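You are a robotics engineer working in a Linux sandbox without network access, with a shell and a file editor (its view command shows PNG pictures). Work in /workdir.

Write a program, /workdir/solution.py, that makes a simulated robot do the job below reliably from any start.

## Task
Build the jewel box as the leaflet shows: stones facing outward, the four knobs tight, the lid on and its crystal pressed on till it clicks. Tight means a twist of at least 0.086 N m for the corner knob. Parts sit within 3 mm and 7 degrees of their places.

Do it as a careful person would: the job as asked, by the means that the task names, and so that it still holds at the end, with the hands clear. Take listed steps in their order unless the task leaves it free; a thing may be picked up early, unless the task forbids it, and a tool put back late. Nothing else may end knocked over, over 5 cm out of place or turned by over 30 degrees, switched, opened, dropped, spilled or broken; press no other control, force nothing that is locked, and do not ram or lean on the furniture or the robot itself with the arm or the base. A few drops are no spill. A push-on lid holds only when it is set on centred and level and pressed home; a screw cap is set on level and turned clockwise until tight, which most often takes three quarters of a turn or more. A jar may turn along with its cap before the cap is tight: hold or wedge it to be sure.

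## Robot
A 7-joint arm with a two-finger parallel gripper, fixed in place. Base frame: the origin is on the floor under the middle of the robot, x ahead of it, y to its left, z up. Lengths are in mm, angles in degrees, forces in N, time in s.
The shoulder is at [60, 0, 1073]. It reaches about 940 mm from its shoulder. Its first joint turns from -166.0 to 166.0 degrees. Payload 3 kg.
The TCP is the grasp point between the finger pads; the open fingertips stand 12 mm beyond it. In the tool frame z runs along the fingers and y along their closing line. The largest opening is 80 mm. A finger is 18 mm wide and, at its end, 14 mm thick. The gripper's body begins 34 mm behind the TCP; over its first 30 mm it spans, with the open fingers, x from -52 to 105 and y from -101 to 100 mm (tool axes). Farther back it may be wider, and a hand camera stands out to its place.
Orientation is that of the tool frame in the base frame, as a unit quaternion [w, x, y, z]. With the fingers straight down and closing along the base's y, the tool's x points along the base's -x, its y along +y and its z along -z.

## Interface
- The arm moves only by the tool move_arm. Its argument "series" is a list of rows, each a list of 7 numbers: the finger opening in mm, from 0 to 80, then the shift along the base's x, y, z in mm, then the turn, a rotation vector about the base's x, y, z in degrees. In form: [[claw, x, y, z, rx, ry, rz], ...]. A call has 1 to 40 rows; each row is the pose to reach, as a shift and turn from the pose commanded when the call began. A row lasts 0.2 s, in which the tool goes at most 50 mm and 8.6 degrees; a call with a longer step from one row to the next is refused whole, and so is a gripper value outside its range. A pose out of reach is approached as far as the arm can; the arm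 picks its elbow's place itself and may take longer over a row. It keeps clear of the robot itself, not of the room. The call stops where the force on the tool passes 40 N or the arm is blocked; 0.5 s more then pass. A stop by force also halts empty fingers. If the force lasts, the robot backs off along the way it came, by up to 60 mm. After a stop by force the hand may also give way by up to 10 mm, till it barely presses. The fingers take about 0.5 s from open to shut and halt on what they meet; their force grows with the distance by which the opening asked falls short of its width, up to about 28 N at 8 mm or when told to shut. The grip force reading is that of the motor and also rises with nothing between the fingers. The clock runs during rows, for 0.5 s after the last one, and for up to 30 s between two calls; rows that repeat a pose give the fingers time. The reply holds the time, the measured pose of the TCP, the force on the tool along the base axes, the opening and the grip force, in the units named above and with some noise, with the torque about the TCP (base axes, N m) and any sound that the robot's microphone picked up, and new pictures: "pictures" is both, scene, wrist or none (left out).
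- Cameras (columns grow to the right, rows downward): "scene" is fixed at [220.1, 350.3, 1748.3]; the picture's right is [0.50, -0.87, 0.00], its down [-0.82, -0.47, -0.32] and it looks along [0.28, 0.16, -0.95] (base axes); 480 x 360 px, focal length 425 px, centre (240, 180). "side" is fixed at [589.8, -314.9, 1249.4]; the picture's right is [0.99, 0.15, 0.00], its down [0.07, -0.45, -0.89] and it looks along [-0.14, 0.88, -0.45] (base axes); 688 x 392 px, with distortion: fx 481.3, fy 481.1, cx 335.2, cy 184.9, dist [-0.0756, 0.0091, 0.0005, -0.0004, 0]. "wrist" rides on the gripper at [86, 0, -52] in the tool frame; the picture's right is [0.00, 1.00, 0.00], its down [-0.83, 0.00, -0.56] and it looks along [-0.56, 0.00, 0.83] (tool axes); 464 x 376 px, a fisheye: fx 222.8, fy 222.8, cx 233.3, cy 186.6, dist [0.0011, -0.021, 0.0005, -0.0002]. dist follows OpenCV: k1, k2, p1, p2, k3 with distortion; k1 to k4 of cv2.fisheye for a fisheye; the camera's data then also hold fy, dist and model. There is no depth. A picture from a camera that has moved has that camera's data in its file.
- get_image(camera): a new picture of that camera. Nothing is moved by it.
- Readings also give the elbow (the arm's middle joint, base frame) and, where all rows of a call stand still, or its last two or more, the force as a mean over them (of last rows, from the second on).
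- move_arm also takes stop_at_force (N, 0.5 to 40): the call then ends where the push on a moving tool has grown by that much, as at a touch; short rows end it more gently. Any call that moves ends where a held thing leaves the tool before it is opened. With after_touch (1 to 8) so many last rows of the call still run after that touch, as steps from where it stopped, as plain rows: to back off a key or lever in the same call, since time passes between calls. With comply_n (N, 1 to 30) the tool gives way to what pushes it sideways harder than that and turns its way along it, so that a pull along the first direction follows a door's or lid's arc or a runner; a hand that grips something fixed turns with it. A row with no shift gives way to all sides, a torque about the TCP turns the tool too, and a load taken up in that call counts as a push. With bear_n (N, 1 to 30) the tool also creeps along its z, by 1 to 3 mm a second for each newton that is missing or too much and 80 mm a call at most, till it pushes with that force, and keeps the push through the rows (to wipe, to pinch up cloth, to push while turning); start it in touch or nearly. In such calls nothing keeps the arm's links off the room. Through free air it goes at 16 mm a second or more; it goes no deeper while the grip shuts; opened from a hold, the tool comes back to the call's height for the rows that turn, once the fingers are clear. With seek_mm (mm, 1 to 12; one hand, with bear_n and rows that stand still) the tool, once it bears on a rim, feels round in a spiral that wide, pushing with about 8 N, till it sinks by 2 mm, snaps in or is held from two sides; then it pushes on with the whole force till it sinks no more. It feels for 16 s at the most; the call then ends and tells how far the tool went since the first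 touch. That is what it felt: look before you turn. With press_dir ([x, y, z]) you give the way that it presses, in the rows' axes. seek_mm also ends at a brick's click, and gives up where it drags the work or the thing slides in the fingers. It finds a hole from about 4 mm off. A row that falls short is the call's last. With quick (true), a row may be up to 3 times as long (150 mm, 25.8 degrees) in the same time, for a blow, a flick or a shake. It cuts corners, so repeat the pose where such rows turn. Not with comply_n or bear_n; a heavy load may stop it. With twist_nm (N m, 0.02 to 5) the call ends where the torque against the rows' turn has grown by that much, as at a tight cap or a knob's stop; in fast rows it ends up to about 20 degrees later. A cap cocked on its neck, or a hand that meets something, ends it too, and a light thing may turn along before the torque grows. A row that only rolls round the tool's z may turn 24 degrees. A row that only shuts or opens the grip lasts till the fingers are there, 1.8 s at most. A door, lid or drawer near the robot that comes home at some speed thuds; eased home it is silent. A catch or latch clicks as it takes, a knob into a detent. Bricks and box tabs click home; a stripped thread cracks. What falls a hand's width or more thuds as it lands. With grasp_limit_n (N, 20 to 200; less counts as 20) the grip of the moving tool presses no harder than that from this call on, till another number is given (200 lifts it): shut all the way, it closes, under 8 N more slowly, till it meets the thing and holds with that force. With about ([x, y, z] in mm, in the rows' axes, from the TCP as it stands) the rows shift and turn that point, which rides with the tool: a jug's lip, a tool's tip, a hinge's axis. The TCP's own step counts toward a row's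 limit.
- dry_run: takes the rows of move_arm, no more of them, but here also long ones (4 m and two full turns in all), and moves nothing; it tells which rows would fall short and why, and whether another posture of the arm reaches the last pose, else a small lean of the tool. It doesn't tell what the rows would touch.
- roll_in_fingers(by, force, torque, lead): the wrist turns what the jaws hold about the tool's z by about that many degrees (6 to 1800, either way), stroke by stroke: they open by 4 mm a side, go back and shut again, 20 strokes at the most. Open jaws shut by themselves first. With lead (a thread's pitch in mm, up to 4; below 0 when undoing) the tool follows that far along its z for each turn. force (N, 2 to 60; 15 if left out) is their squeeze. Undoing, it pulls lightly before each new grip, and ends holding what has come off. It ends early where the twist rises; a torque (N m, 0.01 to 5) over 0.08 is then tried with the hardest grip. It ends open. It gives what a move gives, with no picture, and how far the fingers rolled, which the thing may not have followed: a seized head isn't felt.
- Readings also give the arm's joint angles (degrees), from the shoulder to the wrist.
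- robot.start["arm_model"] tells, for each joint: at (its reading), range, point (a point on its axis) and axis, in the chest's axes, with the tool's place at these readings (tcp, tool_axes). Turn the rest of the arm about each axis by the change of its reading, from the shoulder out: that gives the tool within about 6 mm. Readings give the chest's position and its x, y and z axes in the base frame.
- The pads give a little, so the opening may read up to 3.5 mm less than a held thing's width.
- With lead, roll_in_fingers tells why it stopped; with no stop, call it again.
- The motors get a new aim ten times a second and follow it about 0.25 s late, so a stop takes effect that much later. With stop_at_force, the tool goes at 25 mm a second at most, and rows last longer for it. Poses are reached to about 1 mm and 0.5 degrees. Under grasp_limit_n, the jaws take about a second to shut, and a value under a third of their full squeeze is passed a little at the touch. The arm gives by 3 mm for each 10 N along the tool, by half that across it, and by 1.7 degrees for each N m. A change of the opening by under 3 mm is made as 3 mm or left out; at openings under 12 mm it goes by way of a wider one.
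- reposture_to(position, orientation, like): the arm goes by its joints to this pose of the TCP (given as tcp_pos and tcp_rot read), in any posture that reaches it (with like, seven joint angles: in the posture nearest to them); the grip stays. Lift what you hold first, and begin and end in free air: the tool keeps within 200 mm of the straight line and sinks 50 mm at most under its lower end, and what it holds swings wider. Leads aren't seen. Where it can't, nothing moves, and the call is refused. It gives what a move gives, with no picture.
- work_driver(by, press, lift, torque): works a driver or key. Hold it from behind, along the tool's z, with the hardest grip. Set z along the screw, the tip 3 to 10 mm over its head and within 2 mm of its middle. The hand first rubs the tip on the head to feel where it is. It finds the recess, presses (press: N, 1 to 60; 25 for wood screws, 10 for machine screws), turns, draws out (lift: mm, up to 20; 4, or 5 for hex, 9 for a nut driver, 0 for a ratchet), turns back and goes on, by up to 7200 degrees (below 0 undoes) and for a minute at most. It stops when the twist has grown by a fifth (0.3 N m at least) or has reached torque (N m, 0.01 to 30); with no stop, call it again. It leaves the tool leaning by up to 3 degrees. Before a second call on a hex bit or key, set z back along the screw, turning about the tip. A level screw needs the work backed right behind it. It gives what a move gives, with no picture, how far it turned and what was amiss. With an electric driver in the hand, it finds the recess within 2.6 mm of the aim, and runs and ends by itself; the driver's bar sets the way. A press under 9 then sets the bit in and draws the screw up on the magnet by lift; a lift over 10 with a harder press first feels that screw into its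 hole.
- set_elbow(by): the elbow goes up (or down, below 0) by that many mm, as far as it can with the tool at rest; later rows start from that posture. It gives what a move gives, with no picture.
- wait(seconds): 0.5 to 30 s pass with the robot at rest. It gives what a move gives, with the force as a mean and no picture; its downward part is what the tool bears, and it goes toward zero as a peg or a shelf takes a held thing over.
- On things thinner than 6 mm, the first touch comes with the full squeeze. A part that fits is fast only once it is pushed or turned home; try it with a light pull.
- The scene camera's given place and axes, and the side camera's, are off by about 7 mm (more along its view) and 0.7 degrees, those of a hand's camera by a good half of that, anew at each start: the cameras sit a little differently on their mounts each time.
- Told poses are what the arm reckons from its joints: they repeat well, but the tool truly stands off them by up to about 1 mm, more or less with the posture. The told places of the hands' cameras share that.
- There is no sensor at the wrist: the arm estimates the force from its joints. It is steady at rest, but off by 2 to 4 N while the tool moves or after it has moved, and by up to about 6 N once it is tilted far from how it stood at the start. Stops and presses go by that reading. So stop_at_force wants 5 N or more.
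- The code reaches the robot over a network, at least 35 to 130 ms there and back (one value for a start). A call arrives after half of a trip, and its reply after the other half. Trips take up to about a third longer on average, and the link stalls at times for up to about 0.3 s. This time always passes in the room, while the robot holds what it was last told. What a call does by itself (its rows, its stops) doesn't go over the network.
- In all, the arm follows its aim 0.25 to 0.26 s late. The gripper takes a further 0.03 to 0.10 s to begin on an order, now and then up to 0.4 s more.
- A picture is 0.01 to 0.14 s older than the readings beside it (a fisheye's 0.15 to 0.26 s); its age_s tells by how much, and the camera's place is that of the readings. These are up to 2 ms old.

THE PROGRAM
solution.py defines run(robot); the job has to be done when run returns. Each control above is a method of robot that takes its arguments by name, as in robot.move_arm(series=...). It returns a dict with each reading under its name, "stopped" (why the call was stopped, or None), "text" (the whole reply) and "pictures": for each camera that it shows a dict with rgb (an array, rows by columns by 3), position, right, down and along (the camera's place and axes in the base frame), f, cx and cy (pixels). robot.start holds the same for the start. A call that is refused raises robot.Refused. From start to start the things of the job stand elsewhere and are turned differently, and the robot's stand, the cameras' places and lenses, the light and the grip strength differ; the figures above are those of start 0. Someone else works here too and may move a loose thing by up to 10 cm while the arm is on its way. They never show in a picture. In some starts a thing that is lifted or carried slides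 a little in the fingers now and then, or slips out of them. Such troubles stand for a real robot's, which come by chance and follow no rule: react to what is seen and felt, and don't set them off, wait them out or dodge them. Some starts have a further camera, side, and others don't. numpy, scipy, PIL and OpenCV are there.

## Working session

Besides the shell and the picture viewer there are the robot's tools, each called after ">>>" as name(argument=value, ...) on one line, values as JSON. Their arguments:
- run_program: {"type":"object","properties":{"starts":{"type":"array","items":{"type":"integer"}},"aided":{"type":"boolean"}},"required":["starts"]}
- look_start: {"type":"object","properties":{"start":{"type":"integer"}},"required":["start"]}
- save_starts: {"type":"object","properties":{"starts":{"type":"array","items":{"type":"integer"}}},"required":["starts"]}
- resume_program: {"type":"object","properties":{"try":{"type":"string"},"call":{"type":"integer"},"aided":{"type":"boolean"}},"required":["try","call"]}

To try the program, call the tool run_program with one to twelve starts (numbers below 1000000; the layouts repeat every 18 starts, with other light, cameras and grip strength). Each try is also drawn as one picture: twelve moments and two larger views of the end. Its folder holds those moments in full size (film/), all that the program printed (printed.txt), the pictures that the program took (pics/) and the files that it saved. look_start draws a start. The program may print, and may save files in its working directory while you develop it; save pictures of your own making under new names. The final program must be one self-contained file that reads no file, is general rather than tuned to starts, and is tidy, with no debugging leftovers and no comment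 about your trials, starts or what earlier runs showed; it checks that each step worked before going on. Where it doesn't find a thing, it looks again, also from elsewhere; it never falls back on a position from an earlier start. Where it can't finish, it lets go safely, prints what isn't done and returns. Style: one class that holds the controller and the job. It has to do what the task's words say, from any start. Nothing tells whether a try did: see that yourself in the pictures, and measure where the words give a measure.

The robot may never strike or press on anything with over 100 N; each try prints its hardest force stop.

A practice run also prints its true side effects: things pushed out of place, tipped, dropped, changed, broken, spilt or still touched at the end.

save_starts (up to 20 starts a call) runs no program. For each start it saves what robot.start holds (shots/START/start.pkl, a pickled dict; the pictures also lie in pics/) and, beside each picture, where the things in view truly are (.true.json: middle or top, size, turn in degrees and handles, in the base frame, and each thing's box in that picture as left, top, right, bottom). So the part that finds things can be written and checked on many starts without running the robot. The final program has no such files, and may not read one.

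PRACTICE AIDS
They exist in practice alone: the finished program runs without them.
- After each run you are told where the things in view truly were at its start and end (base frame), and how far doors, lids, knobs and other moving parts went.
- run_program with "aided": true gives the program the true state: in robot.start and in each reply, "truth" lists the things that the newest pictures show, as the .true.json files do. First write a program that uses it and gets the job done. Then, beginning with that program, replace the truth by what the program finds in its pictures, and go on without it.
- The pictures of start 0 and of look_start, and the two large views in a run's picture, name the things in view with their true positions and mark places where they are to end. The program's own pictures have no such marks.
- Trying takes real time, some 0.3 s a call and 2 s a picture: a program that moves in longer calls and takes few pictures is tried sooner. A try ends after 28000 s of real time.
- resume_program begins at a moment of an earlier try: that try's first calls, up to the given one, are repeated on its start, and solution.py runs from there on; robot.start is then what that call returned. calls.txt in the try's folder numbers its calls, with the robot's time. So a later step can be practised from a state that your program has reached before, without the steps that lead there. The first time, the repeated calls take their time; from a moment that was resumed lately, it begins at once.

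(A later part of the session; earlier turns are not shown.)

```bash
cd /workdir && cat src/e_job.py
```

```text
# ---------------------------------------------------------------- the job

STEPS = ([("post", flat(x, y, FLOOR, 180 + 90 * k)) for k, (x, y) in enumerate(RODS)]
         + [("long panel", flat(0, -41, FLOOR, 0)), ("long panel", flat(0, 41, FLOOR, 180)),
            ("short panel", flat(56, 0, FLOOR, 90)), ("short panel", flat(-56, 0, FLOOR, -90)),
            ("long divider", flat(0, 0, FLOOR, 0)), ("short divider", flat(0, 0, FLOOR, 90)),
            ("frame", flat(0, 0, FLOOR + POST_HEIGHT, 0))]
         + [("knob", flat(x, y, FRAME_TOP, 0)) for x, y in RODS]
         + [("lid", flat(0, 0, FRAME_TOP - 4, 0)), ("crystal", flat(0, 0, FRAME_TOP + 17, 0))])
SEARCH_ORDER = ["base", "frame", "lid", *PLATES, "post", *GEMS]
SURVEYS = [[(-240, -120, 240, 90), (0, -40, 240, 90), (240, -70, 240, 90), (200, 20, 220, 170), (-200, 20, 220, 10),
            (20, -80, 220, 265)],
           [(-300, 10, 200, 110), (-110, 20, 200, 70), (110, 20, 200, 110), (330, 10, 200, 70), (300, -130, 200, 180),
            (60, -150, 200, 200), (-60, -150, 200, -20), (-280, -130, 200, 0)]]

WIDTHS = {"post": 20, "long panel": 4, "short panel": 4, "long divider": 3, "short divider": 3, "frame": 19.5,
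          "knob": 18.6, "lid": 17.5, "crystal": 21.3}
PITCHES = (0, -14, -29, 14, 27, 38, 47)  # the hand's leans that still let it reach down to the table
PAD = 3.5  # from the TCP to the middle of the pads, along the fingers
EMPTY = 1.2  # shut fingers that read less hold nothing
SEATED = 2.5  # a part that stops no farther over its seat is down
RIDE = 6.0  # how far over its seat a knob stands before its thread takes
ENTERED = {"knob": 7.4, "crystal": 5.0}  # over its seat, for a gem whose hole has found the rod or pin
PITCH = 1.0  # of the knobs' thread
KNOB_TWIST = 0.12  # N m, well over the 0.086 that counts as tight
ATTEMPTS = 6


def pinch(point, heading, pitch=0.0):
    """The tool's pose with the middle of the pads at the point."""
    return tool_pose(point, heading, pitch) @ shift(z=-PAD)


def grasps(kind):
    """Tool poses in the axes of an upright part, each with a cost; deep, central and straight is cheapest."""
    if kind == "frame":
        rails = [((0, side * 41.25, 3.5), heading, 0) for side in (1, -1) for heading in (0, 180)]
        rails += [((side * 56.25, 0, 3.5), heading, 3) for side in (1, -1) for heading in (90, -90)]
        return [(raised(pinch(point, heading), by), cost + by) for point, heading, cost in rails for by in (0, 5.5)]
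    if kind in GEMS:
        return [(pinch((0, 0, 11.5), heading), 0) for heading in range(0, 360, 15)]
    if kind == "lid":
        options = lattice([0], [9], range(0, 360, 30), [0, -12, 12])
    elif kind == "post":
        options = lattice([0], [17, 12], range(0, 360, 90), range(-48, 49, 12))
    else:
        options = lattice([0, -14, 14, -24, 24], [16, 11], [0, 180], range(-40, 41, 10))
    top = SHAPES[kind].size[2]
    return [(pinch((x, 0, top - depth), heading, pitch), abs(x) / 10 + abs(pitch) / 6 + (17 - depth) / 4)
            for x, depth, heading, pitch in options]


def span(part, T):
    """How wide the part is between the fingers of a tool at the pose."""
    return WIDTHS[part.kind] if tilt(part) < 20 else float(np.ptp(apply(part.pose, part.shape.points) @ T[:3, 1]))


def gape(part, T):
    """How far the fingers open to go round the part."""
    return span(part, T) + (10 if part.kind in GEMS else 14)


def lowest_point(T, opening):
    return hand_corners(T, hand_boxes(opening))[:, 2].min()


def righting(axis, T):
    """The turn about the closing line of a tool at the pose that brings the axis upright."""
    return np.degrees(np.arctan2(np.cross(axis, Z) @ T[:3, 1], axis[2]))


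def regrasps(part, mat):
    """Ways to take a part that can't go in as it lies: tool pose, turn about the closing line, cost."""
    kind, axis, lean = part.kind, part.pose[:3, 2], tilt(part)
    if kind not in GEMS and lean < 20:
        return [(part.pose @ G, 0, cost) for G, cost in grasps(kind)]
    if kind not in ("post", *GEMS):
        return plate_regrasps(part, mat) if kind in PLATES else []
    first = bearing(axis if 20 < lean < 170 else mat.pose[:3, 0])
    if kind in GEMS:
        holds = [(heading, along, 0, abs(along) / 3) for heading in range(0, 360, 10) for along in (0, -4, 4)]
        holds += [(heading, 0, cant, 8) for heading in range(0, 360, 15) for cant in (-10, 10)]
    else:
        holds = [(heading, along, 0, (14 - along) / 3) for heading in (0, 180) for along in (14, 0, -12)]
        holds += [(heading, 0, 0, 6) for heading in (90, 270)]
    options = []
    for (heading, along, cant, cost), pitch in itertools.product(holds, PITCHES):
        ahead = turn(Z, first + heading * (kind in GEMS))[:3, 0]
        T = pinch(middle(part) + along * ahead + Z * (kind in GEMS), first + heading, pitch) @ turn(X, cant)
        lowest = lowest_point(T, gape(part, T))
        for lift in {max(0, level + 1.5 - lowest) for level in (mat.pose[2, 3], float(ground(mat, middle(part))))}:
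            if lift < 8:
                askew = abs(wrap(heading, 90)) / 10 * (20 < lean < 170)
                options.append((raised(T, lift), 0, cost + lift + 25 * (lean > 20) + abs(pitch) / 10 + askew))
                if not cant and (lean > 170 or lean > 20 and heading % 180 == 0):
                    options += [(raised(T, lift), swing, cost + lift + more) for swing, more in swings(part, T, pitch)]
    return options


def swings(part, T, pitch):
    """Turns about the closing line that stand a part up, or lay a knob that is on its head on its side; with costs."""
    lean, needed = tilt(part), righting(part.pose[:3, 2], T)
    if part.kind == "post":
        return [(needed, 0)]
    wanted = np.array([1, -1] if lean > 170 else [np.sign(needed)]) * (abs(needed) - 85 * (lean > 104))
    possible = np.clip(wanted, min(PITCHES) - pitch, max(PITCHES) - pitch)
    return [(swing, missing / 2) for swing, missing in zip(possible, np.abs(wanted - possible)) if missing < 26]


def plate_regrasps(plate, mat):
    """A fallen plate is taken by its long edges and stood on end; one on end is taken by its faces and set upright."""
    (length, _, height), up = plate.shape.size, plate.pose[:3, 2]
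    floor = apply(plate.pose, plate.shape.points)[:, 2].min()
    options = []
    for side, heading, pitch, inset in lattice((1, -1), (0, 180), (*PITCHES, -45, -58, 60, 70, 78), (13, 24, 35, 46)):
        end = side * plate.pose[:3, 0]
        point = middle(plate) + (length / 2 - inset) * end
        if inset > length / 2:
            continue
        if end[2] > 0.7:
            T = pinch(point + (height / 2 - 14) * up, bearing(up) + heading, pitch)
            ways = [(T, righting(up, T), inset / 8 + abs(pitch + righting(up, T)) / 12)]
        elif end[2] > -0.7 and abs(pitch) < 50:
            T = pinch(point, bearing(end) + heading, pitch)
            low = [raised(T, level - lowest_point(T, height + 14)) for level in {floor, max(floor, mat.pose[2, 3])}]
            cost = inset / 8 + abs(pitch) / 6
            ways = [(U, swing, cost + 25 * (swing == 0) + 3 * (U[2, 3] - min(V[2, 3] for V in low)))
                    for U in low for swing in (righting(end, T), 0)]
        else:
            continue
        options += [(T, swing, cost) for T, swing, cost in ways if abs(pitch + swing) < 80]
    return options


def swung(part, T, swing):
    """The part's pose over the origin after it is taken at T, swung and lowered; None if the hand is in the way."""
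    grip = inverse(T) @ part.pose
    turned = T @ turn(Y, swing) @ grip
    if part.kind not in GEMS or not swing and tilt(part) < 20:
        turned = levelled(turned)
    turned = shift(*-apply(turned, part.shape.middle)) @ turned
    turned = raised(turned, -apply(turned, part.shape.points)[:, 2].min())
    fall = max(0, 1 - lowest_point(turned @ inverse(grip), gape(part, T)))
    return raised(turned, fall) if fall < (5 if part.kind not in PLATES else 1.5) else None


def head_toward(part, direction):
    """The pose of a post or plate, whose head and foot look alike, with its head on the side of the direction."""
    pivot = unit(X + Y) if part.kind == "post" else Y
    return part.pose if part.pose[:3, 2] @ direction >= 0 else part.pose @ shift(z=part.shape.size[2]) @ turn(pivot, 180)


def equal_turns(kind):
    """Turns about its own upright axis after which a part is the same."""
    step = 45 if kind in GEMS else 360 if kind == "post" or "panel" in kind else 180
    return [turn(Z, yaw) for yaw in range(0, 360, step)]
```

```bash
cd /workdir && sed -n 1,370p src/f_builder.py
```

```text
class Setback(Exception):
    """A step went wrong in a way that a fresh look and another attempt may mend."""


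class Builder:
    """Drives the arm, keeps track of the parts and builds the box."""

    def __init__(self, robot):
        self.robot, self.reply = robot, robot.start
        self.arm, self.aim = make_arm(robot.start), reported_pose(robot.start)
        self.opening = float(robot.start["opening"])
        self.mount, self.gains = np.eye(4), np.ones(3)
        self.mat = self.leaflet = self.base = self.held = self.grip = self.taken_from = self.missed = None
        self.parts, self.failed, self.heard, self.width = [], [], "", 0.0

    # ------------------------------------------------------------ moving

    @property
    def tool(self):
        return reported_pose(self.reply)

    @property
    def mounted(self):
        return [part for part in self.parts if part.seat is not None]

    @property
    def loose(self):
        return [part for part in self.parts if part.seat is None and part is not self.base]

    def others(self, *left_out):
        """The things in the room, without the held one and those left out."""
        things = [self.leaflet, *self.parts]
        return [t for t in things if t and t is not self.held and not any(t is u for u in left_out)]

    def take_reply(self, reply, resync=False):
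        self.reply = reply
        self.heard += str(reply.get("heard", ""))
        if resync or reply["stopped"] or "out of reach" in reply["text"]:
            self.aim = self.tool
        if self.held:
            self.held.pose = self.tool @ self.grip
            if "left the tool" in reply["text"] or reply["opening"] < EMPTY:
                part, self.held = self.held, None
                part.pose = rested(part.kind, part.pose, self.mat)
                raise Setback(f"the {part.kind} slipped out of the fingers")

    def move(self, poses, opening=None, **options):
        """Runs the tool through the poses. Returns whether a touch, asked for in the options, ended the move."""
        self.opening = self.opening if opening is None else float(np.clip(opening, 0, 80))
        pictures = options.pop("pictures", "none")
        for first in range(0, len(poses), 20):
            batch = poses[first:first + 20]
            rows = [[self.opening, *difference(T, self.aim).tolist()] for T in batch]
            reply = self.robot.move_arm(series=rows, pictures=pictures if first + 20 >= len(poses) else "none", **options)
            self.aim = batch[-1]
            self.take_reply(reply, resync="bear_n" in options)
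            if reply["stopped"] and options:
                return True
            if reply["stopped"] or "out of reach" in reply["text"]:
                raise Setback(f"the arm stopped on its way: {reply['stopped'] or 'out of reach'}")
        return False

    def go(self, poses, opening=None, **options):
        """A move through free air that comes to rest; what the tool then stands off its aim is counted in."""
        self.move([*poses, poses[-1], poses[-1]], opening, **options)
        error, slack = difference(self.tool, self.aim), np.array([0.5, 0.5, 0.5, 0.3, 0.3, 0.3])
        self.aim = nudged(self.aim, error - np.clip(error, -slack, slack))

    def feel(self, T, force=8):
        """Goes slowly and straight to the pose. Returns whether it touched something first."""
        return self.move(glide(self.aim, T, step=5), stop_at_force=force)

    def rise(self, by):
        self.go(glide(self.aim, raised(self.aim, by), step=15))

    def set_fingers(self, opening):
        self.move([self.aim] * 2, opening)

    def hand(self, opening):
        """Boxes for the hand and what it holds, with room under that for sliding."""
        boxes = hand_boxes(opening)
        if self.held:
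            points = apply(self.grip, self.held.shape.points)
            boxes = np.vstack([hand_boxes(self.reply["opening"]), [[points.min(0), points.max(0) + 6 * Z]]])
        return boxes

    def route(self, T, roll, boxes):
        """The legs of the lowest way to the pose that stays clear of things and within reach; else the best one."""
        world, best = make_world(self.mat, self.others()), (-np.inf, None)
        wanted = min(clearance(world, end, boxes, 25) for end in (self.aim, T)) - 1
        for level in max(self.aim[2, 3], T[2, 3]) + np.array([-np.inf, 0, 30, 60, 100, 150, 200]):
            start, end = (raised(U, max(level - U[2, 3], 0)) for U in (self.aim, T))
            halfway = glide(start, end, roll, count=2)[0]
            for swerve in (0, 70, -70):
                bend = shift(*swerve * unit((halfway[:3, 3] - self.arm.points[0]) * [1, 1, 0])) @ halfway
                across = [(start, bend, roll / 2), (bend, end, roll / 2)] if swerve else [(start, end, roll)]
                legs = [(self.aim, start, 0), *across, (end, T, 0)]
                margin = min(clearance(world, U, boxes, 25) for leg in legs for U in glide(*leg, step=20)) - wanted
                if margin > best[0]:
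                    passed = [U for leg in legs for U in glide(*leg)][:-1:2]
                    margin = min(margin, 0) - 4 * any(joints_for(self.arm, U, 0.3) is None for U in passed)
                if margin > best[0]:
                    best = margin, legs
                if margin >= 0:
                    return legs
        self.note("route", best[0], wanted)
        if best[0] + wanted < 0:
            raise Setback("there is no free way for the hand")
        return best[1]

    def lift_elbow(self):
        """Brings an elbow that has drifted aside back up."""
        joints = joints_for(self.arm, self.tool, 0)
        if joints is not None:
            by = forward(self.arm, joints)[1][3, 2] - forward(self.arm, np.array(self.reply["joint angles"]))[1][3, 2]
            self.note("elbow", by, self.reply["joint angles"], self.reply["elbow"])
            self.take_reply(self.robot.set_elbow(by=0.9 * by))
            self.note("elbow'", self.reply["joint angles"], self.reply["elbow"], self.reply["text"][-100:])

    def travel(self, T, opening=None, **options):
        """Goes from free air to free air, as directly as the things in between allow."""
        joints = joints_for(self.arm, T)
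        if joints is None:
            raise Setback("the place is out of reach")
        if abs(self.reply["joint angles"][2]) > 30:
            self.lift_elbow()
        now = self.reply["joint angles"]
        roll = (joints[0] - joints[6]) - (now[0] + 0.9 * now[2] - now[6])
        path = []
        for start, end, leg_roll in self.route(T, roll, self.hand(max(self.opening, opening or 0))):
            if np.abs(difference(start, end)).max() > 0.01 or abs(leg_roll) > 180:
                path += glide(start, end, leg_roll, 25 if end[2, 3] < start[2, 3] - 20 else 45) + [end]
        self.go(path[:-1] or [T], opening, **options)

    # ------------------------------------------------------------ looking

    def view(self):
        """The wrist picture of the last reply."""
        view = develop(make_view(self.reply["pictures"]["wrist"]), self.gains)
        view.eye = view.told @ self.mount
        view.hand = [Record(shape=hand_shape(round(self.reply["opening"])), pose=self.tool)]
        if self.held:
            view.hand.append(make_thing(self.held.kind, self.held.pose))
        return view

    def look_from(self, poses):
        """Pictures from the poses, each raised and drawn into easier reach as far as need be."""
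        world, boxes = make_world(self.mat, self.others()), self.hand(80)
        places = []
        for T in poses:
            outward = (T[:3, 3] - self.arm.points[0]) * [1, 1, 0]
            easier = unit(outward) * np.sign(550 - np.linalg.norm(outward))
            for pull, rise in sorted(lattice(range(0, 200, 20), range(0, 120, 15)), key=sum):
                U = shift(*(pull * easier + rise * Z)) @ T
                if clearance(world, U, boxes) > 18 and (joints := joints_for(self.arm, U)) is not None:
                    places.append((joints[6], U))
                    break
        views = []
        while places:
            places.sort(key=lambda place: -abs(place[0] - self.reply["joint angles"][6]))
            self.travel(places.pop()[1], None if self.held else 80, pictures="wrist")
            views.append(self.view())
        if not views:
            raise Setback("there is no place to look from")
        return views

    def look_round(self, thing, count=3, turned=0):
        """Pictures of the thing from several sides."""
        centre = middle(thing)
        place = (*centre[:2], top_of(thing) + (40 if thing.kind == "base" else 60))
        first = bearing(centre - self.arm.points[0]) + 55 + turned
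        spread = {2: (-75, 75), 3: (-120, 0, 120), 4: (-135, -45, 45, 130)}[count]
        return self.look_from([tool_pose(place, first + side) for side in spread])

    def survey(self, round_number=0):
        shots = SURVEYS[round_number % len(SURVEYS)]
        return self.look_from([self.mat.pose @ tool_pose((x, y, z), heading, 10) for x, y, z, heading in shots])

    def find_workplace(self):
        """Finds the mat and the leaflet, and takes the first survey of the table."""
        pictures = self.robot.start["pictures"]
        first = [develop(make_view(pictures[camera]), self.gains) for camera in ("scene", "wrist")]
        self.mat, score = find_mat(first)
        for side in (45, -45):
            if score < 0.4:
                self.go(glide(self.aim, turn(Z, side) @ reported_pose(self.robot.start)), pictures="both")
                first = [develop(make_view(self.reply["pictures"][camera]), self.gains) for camera in ("scene", "wrist")]
                self.mat, score = find_mat(first)
        if score < 0.4:
            raise Setback("the mat is not to be seen")
        self.leaflet = find_leaflet(first[:1], self.mat)
        views = self.survey()
        self.gains = felt_gains(views, self.mat)
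        views = [develop(view, self.gains) for view in views]
        fit(self.mat, views, (), (30, 30, 30, 0.01, 0.01, 5), (24, 18, 12, 8, 6, 4, 3, 3))
        self.leaflet = find_leaflet([first[0], *views], self.mat)
        return views

    def find_parts(self, views, kinds=SEARCH_ORDER):
        """Adds the parts of the kit that the views show and that are not known yet."""
        for kind in kinds:
            wanted = max(1, sum(kind == step for step, _ in STEPS))
            while sum(part.kind == kind for part in self.parts) < wanted:
                scene = make_scene(views, self.others())
                part = (locate(kind, racks_for(kind, self.mat), scene, self.mat)
                        or locate(kind, search(kind, scene, self.mat, count=3), scene, self.mat))
                if not part:
                    break
                if kind == "post":
                    outward = self.mat.pose[:3, :2] @ (apply(inverse(self.mat.pose), middle(part))[:2] / MAT_SIZE) ** 7
                    part.pose = head_toward(part, unit(outward) + 2 * Z)
                self.parts.append(part)

    def calibrate(self):
        """Measures the base, and with it how the camera sits on the hand."""
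        place = (*self.base.pose[:2, 3], self.base.pose[2, 3] + 135)
        outward = bearing(self.base.pose[:3, 3] - self.arm.points[0])
        views = self.look_round(self.base, 4)
        views += self.look_from([tool_pose(place, outward + 90, pitch) @ shift(x=-pitch) for pitch in (28, -22)])
        if not self.remeasure(self.base, views):
            return False
        self.base.pose = aligned(self.base.pose, Z, Z)
        mount = fit_mount(self.mount, [self.base], views, self.others(self.base))
        shares = [edge_equations(view, self.base, self.others(self.base), 2)[3].mean() for view in views]
        if min(shares) < 0.5 * max(shares):
            return False
        self.mount = mount
        return True

    def prepare(self):
        views = self.find_workplace()
        for attempt in range(4):
            self.parts = []
            self.find_parts(views, ["base"])
            self.base = self.mat.base = next(iter(self.parts), None)
            if self.base and self.calibrate():
                break
            views = self.survey(attempt + 1)
        else:
            raise Setback("the base is not to be found")
        for view in views:
            view.eye = view.told @ self.mount
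        self.mat.pose[2, 3] = self.base.pose[2, 3]
        fit(self.mat, views, self.others(), (9, 9, 0.01, 0.01, 0.01, 2))
        settle_leaflet(self.leaflet, views, self.mat)
        self.find_parts(views)

    def remeasure(self, part, views):
        """Finds a loose part in close views, near where it was. Returns whether its pose is now clear."""
        scene = make_scene(views, self.others(part))
        found = locate(part.kind, [part.pose], scene, self.mat)
        if not found or found.score < 0.65:
            guesses = search(part.kind, scene, self.mat, middle(part), count=2)
            found = best_of(filter(None, [found, locate(part.kind, guesses, scene, self.mat)]))
        if not found:
            return False
        if part.kind in ("post", *PLATES):
            fall = part.pose[:3, 2] if tilt(part) > 45 else unit((middle(found) - middle(part)) * [1, 1, 0])
            notch = notch_side(found, scene) if "divider" in part.kind else 0
            found.pose = head_toward(found, fall + 2 * Z + 5 * notch)
        part.pose, part.score, yaw = found.pose, found.score, 0
        if part.kind == "post" and tilt(part) < 25:
            yaw = groove_turn(part, scene)
        elif part.kind.endswith("panel") and tilt(part) < 25:
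            yaw = stones_turn(part, scene)
        part.pose = part.pose @ turn(Z, yaw or 0)
        for rack in racks_for(part.kind, self.mat):
            if distance(rack, part.pose) < 4 and tilt(part) < 3:
                self.mat.pose = shift(*(part.pose - rack)[:2, 3]) @ self.mat.pose
        return yaw is not None

    def box_at(self, T, scene):
        """The base with all that is mounted on it, fitted to a scene from a rough pose, with its likeness as score."""
        box = joined(self.base, self.mounted)
        box.pose = rested("base", T, self.mat)
        fit(box, scene.views, scene.known, LEVEL, (9, 7, 5, 4, 3, 2))
        box.score = likeness(box, scene)
        return box

    def place_base(self, T):
        self.base.pose = T
        for part in self.mounted:
            part.pose = T @ part.seat

    def check_base(self, views, trust):
        """Whether the base stands where it did; if so, its pose is moved by the trusted share to where it is seen."""
        scene = make_scene(views, self.others(self.base, *self.mounted))
        box = joined(self.base, self.mounted)
        scores = []
        for aside in (shift(), shift(x=8), shift(x=-8), shift(y=8), shift(y=-8), turn(Z, 10), turn(Z, -10)):
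            box.pose = self.base.pose @ aside
            scores.append(likeness(box, scene))
        seen = make_thing("base", self.base.pose)
        edges = fit(seen, views, self.others(self.base), (2, 2, 0.01, 0.01, 0.01, 1), (5, 3, 2, 2))
        self.note("base", scores[0], max(scores[1:]), edges, difference(seen.pose, self.base.pose)[[0, 1, 5]])
        too_dark = edges < 0.17
        if scores[0] < (max(0.5, *scores) if too_dark else max(0.28, max(scores) - 0.03)):
            return False
        if not too_dark:
            if distance(seen.pose, self.base.pose) > 3:
                return False
            self.place_base(nudged(self.base.pose, trust * difference(seen.pose, self.base.pose)))
        return True

    def find_base(self):
        """Finds the base again after it has been moved."""
        for attempt in range(3):
            views = self.survey(attempt - 1) if attempt else self.look_round(self.base)
            scene = make_scene(views, self.others(self.base, *self.mounted))
            rim_level = make_thing("mat", raised(self.mat.pose, FLOOR + POST_HEIGHT))
            guesses = [self.base.pose, *search("base", scene, self.mat, count=2), *search("frame", scene, rim_level, count=2)]
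            boxes = [self.box_at(T @ turn(Z, yaw), scene) for T in guesses for yaw in (0, 180)]
            box = max(boxes, key=lambda box: box.score + 0.01 * (box.pose[:3, 0] @ self.base.pose[:3, 0]))
            if box.score > 0.4:
                self.place_base(box.pose)
                if self.check_base(self.look_round(self.base), 1):
                    return
        raise Setback("the base is not to be found")

    def take_stock(self, round_number):
        """Surveys the table, forgets the loose parts that are no longer where they were, and finds missing ones."""
        views = self.survey(round_number)
        if not self.check_base(views, 0):
            self.find_base()
        for part in self.loose:
            scene = make_scene(views, self.others(part))
            if part is not self.held and exposure(part, scene) > 0.3 and likeness(part, scene) < 0.2:
                self.forget(part)
        self.find_parts(views)

    def forget(self, part):
        self.parts = [other for other in self.parts if other is not part]

    def fetch(self, kind):
        """A loose part of the kind, freshly measured from close by."""
        for round_number in range(4):
            loose = [part for part in self.loose if part.kind == kind]
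            if loose:
                part = min(loose, key=lambda p: (p.snags, tilt(p) > 20, distance(p.pose, self.base.pose)))
                if any(self.remeasure(part, self.look_round(part, 3, turned + 35 * part.snags)) for turned in (0, 50)):
                    return part
                self.forget(part)
            self.take_stock(round_number)
        raise Setback(f"no {kind} is to be found")

    def note(self, *words):
        pass

    # ------------------------------------------------------------ handling

    def effort(self, world, T, opening):
        """A cost for having the hand at a pose; infinite where it is out of reach or would touch something."""
        if any(np.abs(difference(T, U)).max() < 4 for U in self.failed):
            return np.inf
        gap = room(world, T, opening, 1.0)
        postures = [joints_for(self.arm, U) for U in (T, raised(T, 70))] if gap >= 1.0 else [None]
        if any(joints is None for joints in postures):
            return np.inf
        return max(map(strain, postures)) + 2 * max(0, 4 - gap) + 0.1 * (8 - gap)

    def plan_install(self, part, target):
        """The grasp and the part's pose at its seat that are easiest together, or None."""
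        width, best = WIDTHS[part.kind], (np.inf, None)
        source = make_world(self.mat, self.others())
        goal = make_world(self.mat, self.others(part))
        for G, cost in sorted(grasps(part.kind), key=lambda option: option[1]):
            if cost < best[0]:
                cost += self.effort(source, part.pose @ G, gape(part, G))
```

```bash
cd /workdir && sed -n 370,714p src/f_builder.py
```

```text
                cost += self.effort(source, part.pose @ G, gape(part, G))
            for T in equal_turns(part.kind):
                if cost < best[0] and (total := cost + self.effort(goal, target @ T @ G, width + 9)) < best[0]:
                    best = total, (G, T)
        self.note("plan", best[0])
        return best[1]

    def free_places(self, part, turned):
        """Where a part, turned like that over the origin, can be set down; the roomiest places first."""
        if part.kind in PLATES and turned[2, 2] > 0.9:
            racks = [T for T in racks_for(part.kind, self.mat) if all(distance(T, p.pose) > 30 for p in self.parts)]
            return [(T @ turn(Z, yaw - bearing(turned[:3, 0])), 0) for T in racks for yaw in (0, 180)]
        cloud = make_world(self.mat, self.others(part)).cloud[::3]
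        cloud = cloud[cloud[:, 2] > self.mat.pose[2, 3] + 2]
        radius = np.linalg.norm(apply(turned, part.shape.points)[:, :2], axis=1).max() + 8 * (part.kind == "post")
        half = MAT_SIZE / 2 - radius - 8
        spots = apply(self.mat.pose, lattice(spaced(-half[0], half[0], 15), spaced(-half[1], half[1], 15), [0]))
        gaps = [cKDTree(cloud[cloud[:, 2] > self.mat.pose[2, 3] + height, :2]).query(spots[:, :2])[0] for height in (0, 30)]
        reach = np.linalg.norm((spots - self.arm.points[0])[:, :2], axis=1)
        merit = np.minimum(gaps[0], 50) + np.minimum(gaps[1], 130) / 2 - np.maximum(np.abs(reach - 560) - 110, 0) / 2
        places = []
        for k in np.argsort(-merit):
            if gaps[0][k] > radius + 8 and all(np.linalg.norm(spots[k] - spot) > 40 for spot in places):
                places.append(spots[k])
        return [(flat(*spot, yaw), rank / 5) for rank, spot in enumerate(places[:10]) for yaw in range(0, 360, 30)]

    def shifts(self, part, options, bound):
        """Ways to take the part and set it down again that cost less than bound(): the cost and both tool poses."""
        source, goal = make_world(self.mat, self.others()), make_world(self.mat, self.others(part))
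        tried = []
        for T, swing, cost in sorted(options, key=lambda option: option[2]):
            if cost >= bound() or tried.count(swing == 0) > 600 or (turned := swung(part, T, swing)) is None:
                continue
            if (cost := cost + self.effort(source, T, gape(part, T))) < bound():
                ends = [(cost + more, place @ turned @ inverse(part.pose) @ T) for place, more in self.free_places(part, turned)]
                tried += [swing == 0] * len(ends)
                for cost, U in ends:
                    if cost < bound() and (cost := cost + self.effort(goal, U, span(part, T) + 9)) < bound():
                        yield cost, T, U

    def stranded(self, part, T):
        """Whether the part, left lying at the pose, could not be swung up from there."""
        before, part.pose = part.pose, T
        way = next(self.shifts(part, [option for option in regrasps(part, self.mat) if option[1]], lambda: 22), None)
        part.pose = before
        return way is None

    def plan_regrasp(self, part):
        """The tool's poses for taking the part and for setting it down, better turned or better placed; or None."""
        best, checks = (np.inf, None), 0
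        for cost, T, U in self.shifts(part, regrasps(part, self.mat), lambda: best[0]):
            after = U @ inverse(T) @ part.pose
            if after[2, 2] < 0.5 and (part.kind not in GEMS or abs(after[2, 2] - part.pose[2, 2]) < 0.05):
                checks += 1
                cost += 15 * (checks > 60 or self.stranded(part, after))
            best = min(best, (cost, (T, U)), key=lambda plan: plan[0])
        self.note("regrasp", best[0], tilt(part), best[1] and [angle_between(T[:3, 2], -Z) for T in best[1]], checks)
        return best[1]

    def pick(self, part, T):
        """Takes the part with the tool at the pose, and lifts it clear of its neighbours."""
        self.width = span(part, T)
        self.travel(raised(T, max(top_of(part) + 30 - T[2, 3], 30)), gape(part, T), pictures="wrist")
        scene = make_scene([self.view()], self.others(part))
        check = scored(part.kind, part.pose, scene, (2, 2, 0.01, 0.01, 0.01, 2), (4, 3, 2))
        self.note("pre", check.score, exposure(part, scene), difference(check.pose, part.pose)[[0, 1, 5]])
        confirmed = self.missed is not None and distance(self.missed, part.pose) < 3
        if not confirmed and exposure(part, scene) > 0.6 and (check.score < 0.2 or distance(check.pose, part.pose) > 3):
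            self.missed = part.pose
            raise Setback(f"the {part.kind} is no longer where it was seen")
        if self.feel(T, 10):
            if distance(self.tool, T) > 5:
                self.failed.append(T)
                raise Setback(f"the fingers met something on the way to the {part.kind}")
            self.rise(0.5)
        self.set_fingers(0)
        self.note("shut", self.reply["opening"], self.width, self.tool[2, 3] - T[2, 3])
        if self.reply["opening"] < EMPTY or abs(self.reply["opening"] - self.width) > 3.5:
            self.failed.append(T)
            raise Setback(f"the fingers did not close properly on the {part.kind}")
        along = (inverse(self.tool) @ T)[:3, 3] * [part.kind in ("post", "frame", *PLATES), 0, 1]
        self.held, self.grip, self.taken_from = part, shift(*along) @ inverse(T) @ part.pose, T
        self.lift()

    def lift(self):
        self.go(glide(self.aim, raised(self.aim, 20), step=7) + glide(raised(self.aim, 20), raised(self.aim, 70), step=20))

    def measure_slide(self):
        """Corrects the grip by how far the held part has slid down between the pads, as the last picture shows it."""
        part, view = self.held, self.view()
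        view.hand = view.hand[:1]
        scene = make_scene([view], self.others())
        drops = np.arange(0, 22.0)
        scores = np.array([scored(part.kind, raised(part.pose, -drop), scene).score for drop in drops])
        self.note("grip", drops[scores.argmax()], scores[0], scores.max())
        if part.kind not in PLATES and scores.max() > scores[0] + 0.04:
            part.pose = raised(part.pose, -drops[scores.argmax()])
            self.grip = inverse(self.tool) @ part.pose

    def let_go(self):
        part, self.held = self.held, None
        self.set_fingers(self.width + 9)
        self.rise(max(top_of(part) + 35 - self.aim[2, 3], 35))

    def set_down(self, T):
        """Sets the held part down with the tool at the pose, or higher where it touches sooner."""
        self.travel(raised(T, 70 if T is self.taken_from else 45))
        if self.held.kind in PLATES and tilt(self.held) < 20:
            self.insert(T @ self.grip)
        else:
            self.feel(raised(T, -1), 6)
        self.let_go()

    def regrasp(self, part):
        """Sets the part down upright, or nearer to that, or where it is easier to take; else moves a neighbour away."""
        neighbours = [p for p in self.loose if p.kind in ("post", "lid", *GEMS) and 0 < distance(p.pose, part.pose) < 150]
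        cleared = make_world(self.mat, self.others(*neighbours))
        if any(self.effort(cleared, T, gape(part, T)) < np.inf for T, _, _ in regrasps(part, self.mat)):
            for thing in [part, *sorted(neighbours, key=lambda p: distance(p.pose, part.pose))]:
                if (thing is part or self.remeasure(thing, self.look_round(thing))) and (plan := self.plan_regrasp(thing)):
                    self.pick(thing, plan[0])
                    return self.set_down(plan[1])
        part.snags += 1
        self.doubt_leaflet(part)
        if part.snags == 2:
            self.take_stock(1)
        raise Setback(f"there is no way to take the {part.kind}")

    def doubt_leaflet(self, part):
        """The leaflet's place is known to a few mm only: assumes it farther from a part that it seems to block."""
        ways = apply(self.leaflet.pose, self.leaflet.shape.cloud) - middle(part)
        nearest = ways[np.linalg.norm(ways, axis=1).argmin()]
        if np.linalg.norm(nearest) < 50:
            self.leaflet.pose = shift(*3 * unit(nearest * [1, 1, 0])) @ self.leaflet.pose

    def shut_in(self, part):
        """Whether the box will have grown too close round a loose part by the time that its turn comes."""
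        last = max(k for k, (kind, _) in enumerate(STEPS) if kind == part.kind)
        box = [make_thing(kind, self.base.pose @ seat) for kind, seat in STEPS[:last]]
        world = make_world(self.mat, [self.leaflet, self.base, *box])
        return all(room(world, T, gape(part, T), 3) < 3 for T, _, _ in regrasps(part, self.mat))

    def make_room(self):
        """Moves parts into the open that could no longer be taken once the box has grown."""
        for part in self.loose:
            if part.kind in ("post", "lid", *GEMS) and distance(part.pose, self.base.pose) < 180 and self.shut_in(part):
                self.note("shut in", part.kind)
                if self.remeasure(part, self.look_round(part)) and self.shut_in(part) and self.plan_regrasp(part):
                    self.regrasp(part)

    def free_hand(self):
        """Brings the hand into free air, and puts what it holds back where it came from."""
        self.aim = self.tool
        if not self.held and self.opening == 0:
            self.set_fingers(self.reply["opening"] + 10)
        self.rise(np.clip(self.mat.pose[2, 3] + 190 - self.aim[2, 3], 5, 70))
        if self.held:
            self.set_down(self.taken_from)

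    # ------------------------------------------------------------ mounting

    def carry_to(self, seat):
        """Brings the held part over its seat, with the grip and the base measured afresh."""
        height = max(map(top_of, [self.base, *self.mounted])) + 28 - (self.base.pose @ seat)[2, 3]
        for _ in range(2):
            self.travel(raised(self.base.pose @ seat, height) @ inverse(self.grip), pictures="wrist")
            self.measure_slide()
            if self.check_base([self.view()], 0.3):
                return self.go([raised(self.base.pose @ seat, height) @ inverse(self.grip)])
            self.find_base()
        raise Setback("the base does not stay in its place")

    def lower(self, target):
        """Lowers the held part until it bears on something. Returns how far it is then over its target."""
        self.feel(raised(self.aim, target[2, 3] - 8 - self.held.pose[2, 3]))
        if self.held.pose[2, 3] - target[2, 3] > ENTERED.get(self.held.kind, SEATED) and self.held.kind not in PLATES:
            self.move([self.aim], pictures="wrist")
            self.measure_slide()
        self.note("lower", self.held.pose[2, 3] - target[2, 3], difference(self.held.pose, target)[[0, 1, 5]], self.reply["wrist_force"])
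        return self.held.pose[2, 3] - target[2, 3]

    def insert(self, target):
        """Lowers the held part into its place, feeling round for the way where it stands on a rim.

        A plate may stop early because it hangs lower in the fingers than it did; it has to be probed then.
        """
        kind = self.held.kind
        gap, before, enough = self.lower(target), np.inf, ENTERED.get(kind, SEATED)
        while enough < gap < before - 2 and distance(raised(target, gap), self.held.pose) < 5.5:
            self.move([self.aim] * 3, bear_n=9, seek_mm=4, press_dir=[0, 0, -1])
            self.note("seek", self.reply["stopped"])
            gap, before = self.lower(target), gap
        if not -4 < gap < (27 if kind in PLATES else enough) or distance(raised(target, gap), self.held.pose) > 5.5:
            self.held.snags += 1
            raise Setback(f"the {kind} does not go into its place")

    def probe(self, part, T):
        """How far over its seat a part stands, felt on its top with the shut fingers of a tool placed like T."""
        touch = raised(T, top_of(part) + 1 - lowest_point(T, 0))
        self.travel(raised(touch, 32), 0)
        self.feel(raised(touch, -5))
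        height = self.tool[2, 3] - touch[2, 3]
        self.rise(40)
        self.note("probe", height)
        return height

    def roll(self, knob, degrees, torque):
        """Turns the knob between the fingers. Returns whether it got as stiff as the torque."""
        self.opening = WIDTHS["knob"] + 10
        self.take_reply(self.robot.roll_in_fingers(by=degrees, torque=torque, lead=np.sign(degrees) * PITCH), resync=True)
        knob.turned += self.reply["fingers rolled"]
        self.note("roll", self.reply.get("fingers rolled"), self.reply["stopped"], self.tool[2, 3], self.heard[-30:])
        return "torque" in (self.reply["stopped"] or "")

    def tighten(self, knob):
        """Screws down a knob that sits on its rod until the twist shows it tight, twice over."""
        heading = bearing(knob.pose[:3, 3] - self.arm.points[0]) + 45
        for _ in range(5):
            grip = pinch(apply(knob.pose, (0, 0, 12 + max(RIDE - PITCH * knob.turned / 360, 0))), heading)
            if distance(self.aim, grip) > 8:
                self.travel(raised(grip, 40), WIDTHS["knob"] + 12)
                self.feel(grip)
            if self.roll(knob, 1800, KNOB_TWIST) and self.roll(knob, 90, KNOB_TWIST):
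                self.rise(40)
                if self.probe(knob, tool_pose(apply(knob.pose, (0, 0, 30)), heading_of(self.aim))) < SEATED:
                    knob.fast = True
                    return
                self.go(glide(self.aim, raised(grip, 40)), WIDTHS["knob"] + 12)
                self.feel(pinch(grip[:3, 3], heading_of(self.aim)))
                self.roll(knob, -400, 2 * KNOB_TWIST)
        self.rise(40)
        self.verify(knob)
        raise Setback("the knob does not get tight")

    def press(self, crystal):
        """Presses on the crystal's top with shut fingers, harder each time, until it clicks."""
        outward = bearing(crystal.pose[:3, 3] - self.arm.points[0])
        touch = tool_pose((*crystal.pose[:2, 3], top_of(crystal) + 12), outward + 45)
        self.travel(raised(touch, 30), 0)
        self.feel(raised(touch, -5), 6)
        for force in (20, 26, 32):
            pressed = self.aim
            self.move(glide(pressed, raised(pressed, -14), step=0.7), stop_at_force=force)
            self.go(glide(self.aim, pressed, step=5))
            if "snap" in self.heard:
                break
        self.rise(50)

    def verify(self, part):
        """Checks that a part is in its seat: by sight, and a plate, whose faces mirror the box, by touch."""
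        for count in (2, 4):
            views = self.look_round(self.base, count)
            if not self.check_base(views, 0.4):
                self.find_base()
                views = self.look_round(self.base, count)
            if part.kind in PLATES:
                height = self.probe(part, part.pose @ part.grasp)
                seated, found = abs(height) < SEATED, raised(part.pose, max(height, 0))
            else:
                seen = scored(part.kind, part.pose, make_scene(views, self.others(part)), (2, 2, 4, 1, 1, 2), (4, 3, 2, 2))
                self.note("verify", seen.score, difference(seen.pose, part.pose))
                seated, found = seen.score > 0.3, seen.pose
            if seated:
                return
        part.pose, part.seat = found, None
        raise Setback(f"the {part.kind} does not sit as it should")

    def bring(self, kind, seat):
        """Takes a part of the kind and puts it into the seat. Returns it."""
        for _ in range(6):
            part = self.fetch(kind)
            plan = self.plan_install(part, self.base.pose @ seat) if tilt(part) < 20 else None
            if plan:
                break
            self.regrasp(part)
        else:
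            raise Setback(f"the {kind} does not come to stand")
        part.grasp, seat = plan[0], seat @ plan[1]
        self.pick(part, part.pose @ part.grasp)
        self.carry_to(seat)
        self.heard = ""
        self.insert(self.base.pose @ seat)
        if kind == "crystal":
            self.move([self.aim] * 8, bear_n=30)
            self.note("press", self.held.pose[2, 3] - (self.base.pose @ seat)[2, 3], self.heard)
        if kind == "knob":
            self.held = None
        else:
            self.let_go()
        part.seat, part.pose, part.fast = seat, self.base.pose @ seat, kind not in GEMS
        if kind == "knob":
            part.turned = 0
            self.roll(part, 150, KNOB_TWIST)
        return part

    def part_in(self, kind, seat):
        return next((part for part in self.mounted if part.kind == kind and distance(part.seat, seat) < 1), None)

    def mount_part(self, kind, seat):
        """One step of the leaflet, taken up from wherever it has got to."""
        part = self.part_in(kind, seat) or self.bring(kind, seat)
        if kind == "knob" and not part.fast:
            self.tighten(part)
        self.verify(part)
        if kind == "crystal":
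            if "snap" not in self.heard:
                self.press(part)
                self.verify(part)
            if "snap" not in self.heard:
                raise Setback("the crystal does not click")
            part.fast = True

    def persist(self, action, *arguments):
        """Tries the action until it goes through, with the hand freed after each setback."""
        for attempt in range(ATTEMPTS):
            try:
                if attempt and self.mat:
                    self.free_hand()
                return action(*arguments)
            except (Setback, self.robot.Refused) as setback:
                self.note("SETBACK", setback, self.reply["tcp_pos"], self.reply["joint angles"], self.reply["text"][-200:])
                print(f"Setback: {setback}.")
        raise Setback("too many setbacks")

    def build(self):
        try:
            self.persist(self.prepare)
            self.persist(self.make_room)
            for kind, seat in STEPS:
                self.persist(self.mount_part, kind, seat)
            self.persist(self.rise, 80)
            print("The jewel box is built.")
        except Setback:
            left = [kind for kind, seat in STEPS if not ((part := self.part_in(kind, seat)) and part.fast)]
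            print("Not done: " + ", ".join(left) + ".")
            self.give_up()

    def give_up(self):
        """Lets go of what is held, as gently as it still can, and lifts the hand."""
        try:
            self.persist(self.free_hand)
        except Setback:
            if self.held:
                self.feel(raised(self.aim, self.mat.pose[2, 3] - self.aim[2, 3]), 6)
                self.let_go()
```

```bash
cd /workdir && cat src/a_geom.py src/d_arm.py
```

```text
"""Builds the jewel box: posts, panels, dividers, frame, knobs, lid and crystal, in the leaflet's order.

Lengths are in mm and angles in degrees. A pose is a 4 x 4 matrix. Every part has a shape whose origin is the
middle of its foot; parts are found by colour and then measured by fitting that shape to the wrist pictures.
"""
import functools
import itertools
from types import SimpleNamespace as Record

import cv2
import numpy as np
from scipy import ndimage
from scipy.spatial import ConvexHull, cKDTree
from scipy.spatial.transform import Rotation

X, Y, Z = np.eye(3)


# ---------------------------------------------------------------- poses

def unit(v):
    v = np.asarray(v, float)
    return v / np.maximum(np.linalg.norm(v, axis=-1, keepdims=True), 1e-9)


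def pose(position=(0, 0, 0), axes=None):
    T = np.eye(4)
    T[:3, 3] = position
    if axes is not None:
        T[:3, :3] = axes
    return T


def shift(x=0.0, y=0.0, z=0.0):
    return pose((x, y, z))


def raised(T, by):
    return shift(z=by) @ T


def turn(axis, degrees):
    return pose(axes=Rotation.from_rotvec(np.asarray(axis, float) * degrees, degrees=True).as_matrix())


def inverse(T):
    return pose(-T[:3, :3].T @ T[:3, 3], T[:3, :3].T)


def apply(T, points):
    return np.asarray(points, float) @ T[:3, :3].T + T[:3, 3]


def rotvec(T):
    return Rotation.from_matrix(T[:3, :3]).as_rotvec(degrees=True)


def nudged(T, step):
    """The pose shifted by step[:3] and turned about its own origin by step[3:], both in the outer axes."""
    return pose(T[:3, 3] + step[:3], turn(step[3:], 1)[:3, :3] @ T[:3, :3])


def difference(T, U):
    """The step for which nudged(U, step) is T."""
    return np.r_[T[:3, 3] - U[:3, 3], rotvec(T @ inverse(U))]


def distance(T, U):
    return float(np.linalg.norm(T[:3, 3] - U[:3, 3]))


def angle_between(a, b):
    return float(np.degrees(np.arccos(np.clip(unit(a) @ unit(b), -1, 1))))


def bearing(v):
    return float(np.degrees(np.arctan2(v[1], v[0])))


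def wrap(degrees, period=360):
    return (degrees + period / 2) % period - period / 2


def flat(x, y, z, yaw):
    return shift(x, y, z) @ turn(Z, yaw)


def aligned(T, axis, direction):
    """The pose after the least turn about its origin that lays its own axis along the direction."""
    now = T[:3, :3] @ axis
    pivot = np.cross(now, direction)
    if np.linalg.norm(pivot) < 1e-6:
        pivot = np.cross(now, [0.3, 0.5, 0.8])
    return nudged(T, np.r_[0, 0, 0, unit(pivot) * angle_between(now, direction)])


def tool_pose(position, heading, pitch=0.0):
    """Fingers down and the camera looking toward the heading; a positive pitch lifts the camera."""
    return shift(*position) @ turn(Z, heading) @ turn(Y, pitch + 180)


# ---------------------------------------------------------------- kinematics

def reported_pose(reply):
    return pose(reply["tcp_pos"], Rotation.from_quat(np.roll(reply["tcp_rot"], -1)).as_matrix())


def make_arm(start):
    model = start["arm_model"]
    chest = pose(start["chest position"], np.array(start["chest axes"]).T)
    axes = unit(np.array(model["axis"]) @ chest[:3, :3].T)
    cross = np.array([np.cross(np.eye(3), a) for a in axes])
    return Record(at=np.array(model["at"]), limits=np.array(model["range"]), axes=axes, cross=cross,
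                  points=apply(chest, model["point"]), tool=reported_pose(start))


def forward(arm, joints):
    """The tool's pose, and each joint's point and axis."""
    angles = np.radians(joints - arm.at)[:, None, None]
    turns = np.eye(3) + np.sin(angles) * arm.cross + (1 - np.cos(angles)) * (arm.cross @ arm.cross)
    R, t, points, axes = np.eye(3), np.zeros(3), [], []
    for spin, point, axis in zip(turns, arm.points, arm.axes):
        points.append(R @ point + t)
        axes.append(R @ axis)
        R = R @ spin
        t = points[-1] - R @ point
    return pose(t, R) @ arm.tool, np.array(points), np.array(axes)


def heading_of(T):
    return bearing(-aligned(T, Z, -Z)[:3, 0])


def joints_for(arm, T, caution=1.0):
    """Joint angles that reach the pose with the elbow up and some room to every limit, or None."""
    azimuth = bearing(T[:3, 3] - 150 * T[:3, 2] - arm.points[0])
    joints = np.array([azimuth, 10, 0, 115, 0, 55, wrap(azimuth - heading_of(T))])
    moving = [0, 1, 3, 4, 5, 6]
    for _ in range(25):
        now, points, axes = forward(arm, joints)
        error = difference(T, now) * [1, 1, 1, 4, 4, 4]
        if np.linalg.norm(error) < 0.5:
            break
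        slopes = np.hstack([np.radians(np.cross(axes, now[:3, 3] - points)), 4 * axes])[moving]
        step = np.linalg.solve(slopes @ slopes.T + 0.02 * np.eye(6), slopes @ error)
        joints[moving] += step * min(1, 25 / np.abs(step).max())
    else:
        return None
    joints[6] = arm.limits[6].mean() + wrap(joints[6] - arm.limits[6].mean())
    low, high = arm.limits.T + caution * np.array([[8, 8, 8, 32, 35, 15, 15], [-8, -8, -8, -5, -35, -8, -15]])
    return joints if ((low < joints) & (joints < high)).all() else None


def strain(joints):
    """A cost for postures near the joints' ends or near a straight wrist; about 1 is still harmless."""
    beyond = [(55 - joints[3]) / 10, (joints[3] - 160) / 4, (abs(joints[4]) - 60) / 25, (15 - joints[5]) / 10,
              (abs(joints[6] + 45) - 90) / 30]
    return float(np.maximum(beyond, 0).sum())


def glide(start, end, roll=None, step=45.0, count=None):
    """Poses from start to end, each at most a row apart; roll picks the way round about the fingers' axis."""
    leans = [rotvec(T @ inverse(aligned(T, Z, -Z))) for T in (start, end)]
    first = heading_of(start)
    swing = wrap(heading_of(end) - first)
    if roll is not None:
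        swing += 360 * round((roll - swing) / 360)
    angle = abs(swing) + np.linalg.norm(leans[1] - leans[0])
    count = count or int(max(1, np.ceil(distance(start, end) / step), np.ceil(angle / 8.3)))
    return [nudged(tool_pose((1 - t) * start[:3, 3] + t * end[:3, 3], first + t * swing),
                   np.r_[0, 0, 0, (1 - t) * leans[0] + t * leans[1]]) for t in np.arange(1, count + 1) / count]


def make_world(mat, things):
    """Points all over the things, to keep the hand clear of."""
    return Record(mat=mat, cloud=np.vstack([apply(t.pose, t.shape.cloud) for t in (mat, *things)]).astype(np.float32))


def hand_corners(tool, boxes):
    return apply(tool, np.where(lattice((0, 1), (0, 1), (0, 1))[:, None], boxes[:, 1], boxes[:, 0]).reshape(-1, 3))


def clearance(world, tool, boxes, enough=30.0):
    """The least gap between the boxes, given in the tool's axes, and the world."""
    points = hand_corners(tool, boxes)
    near = ((world.cloud > points.min(0) - enough) & (world.cloud < points.max(0) + enough)).all(1)
    local = apply(inverse(tool), world.cloud[near]).T.astype(np.float32)
    gap = min(enough, (points[:, 2] - ground(world.mat, points)).min() + 2)
    for low, high in boxes.astype(np.float32)[..., None]:
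        gap = min(gap, np.maximum(low - local, local - high).max(0).min(initial=enough))
    return float(gap)


def room(world, tool, opening, least=0.0):
    """The hand's least gap to the world at a pose and on the way down to it."""
    gap = np.inf
    for rise in (0, 8, 20, 40, 70):
        gap = min(gap, clearance(world, raised(tool, rise), hand_boxes(opening), 8))
        if gap < least:
            break
    return gap
```

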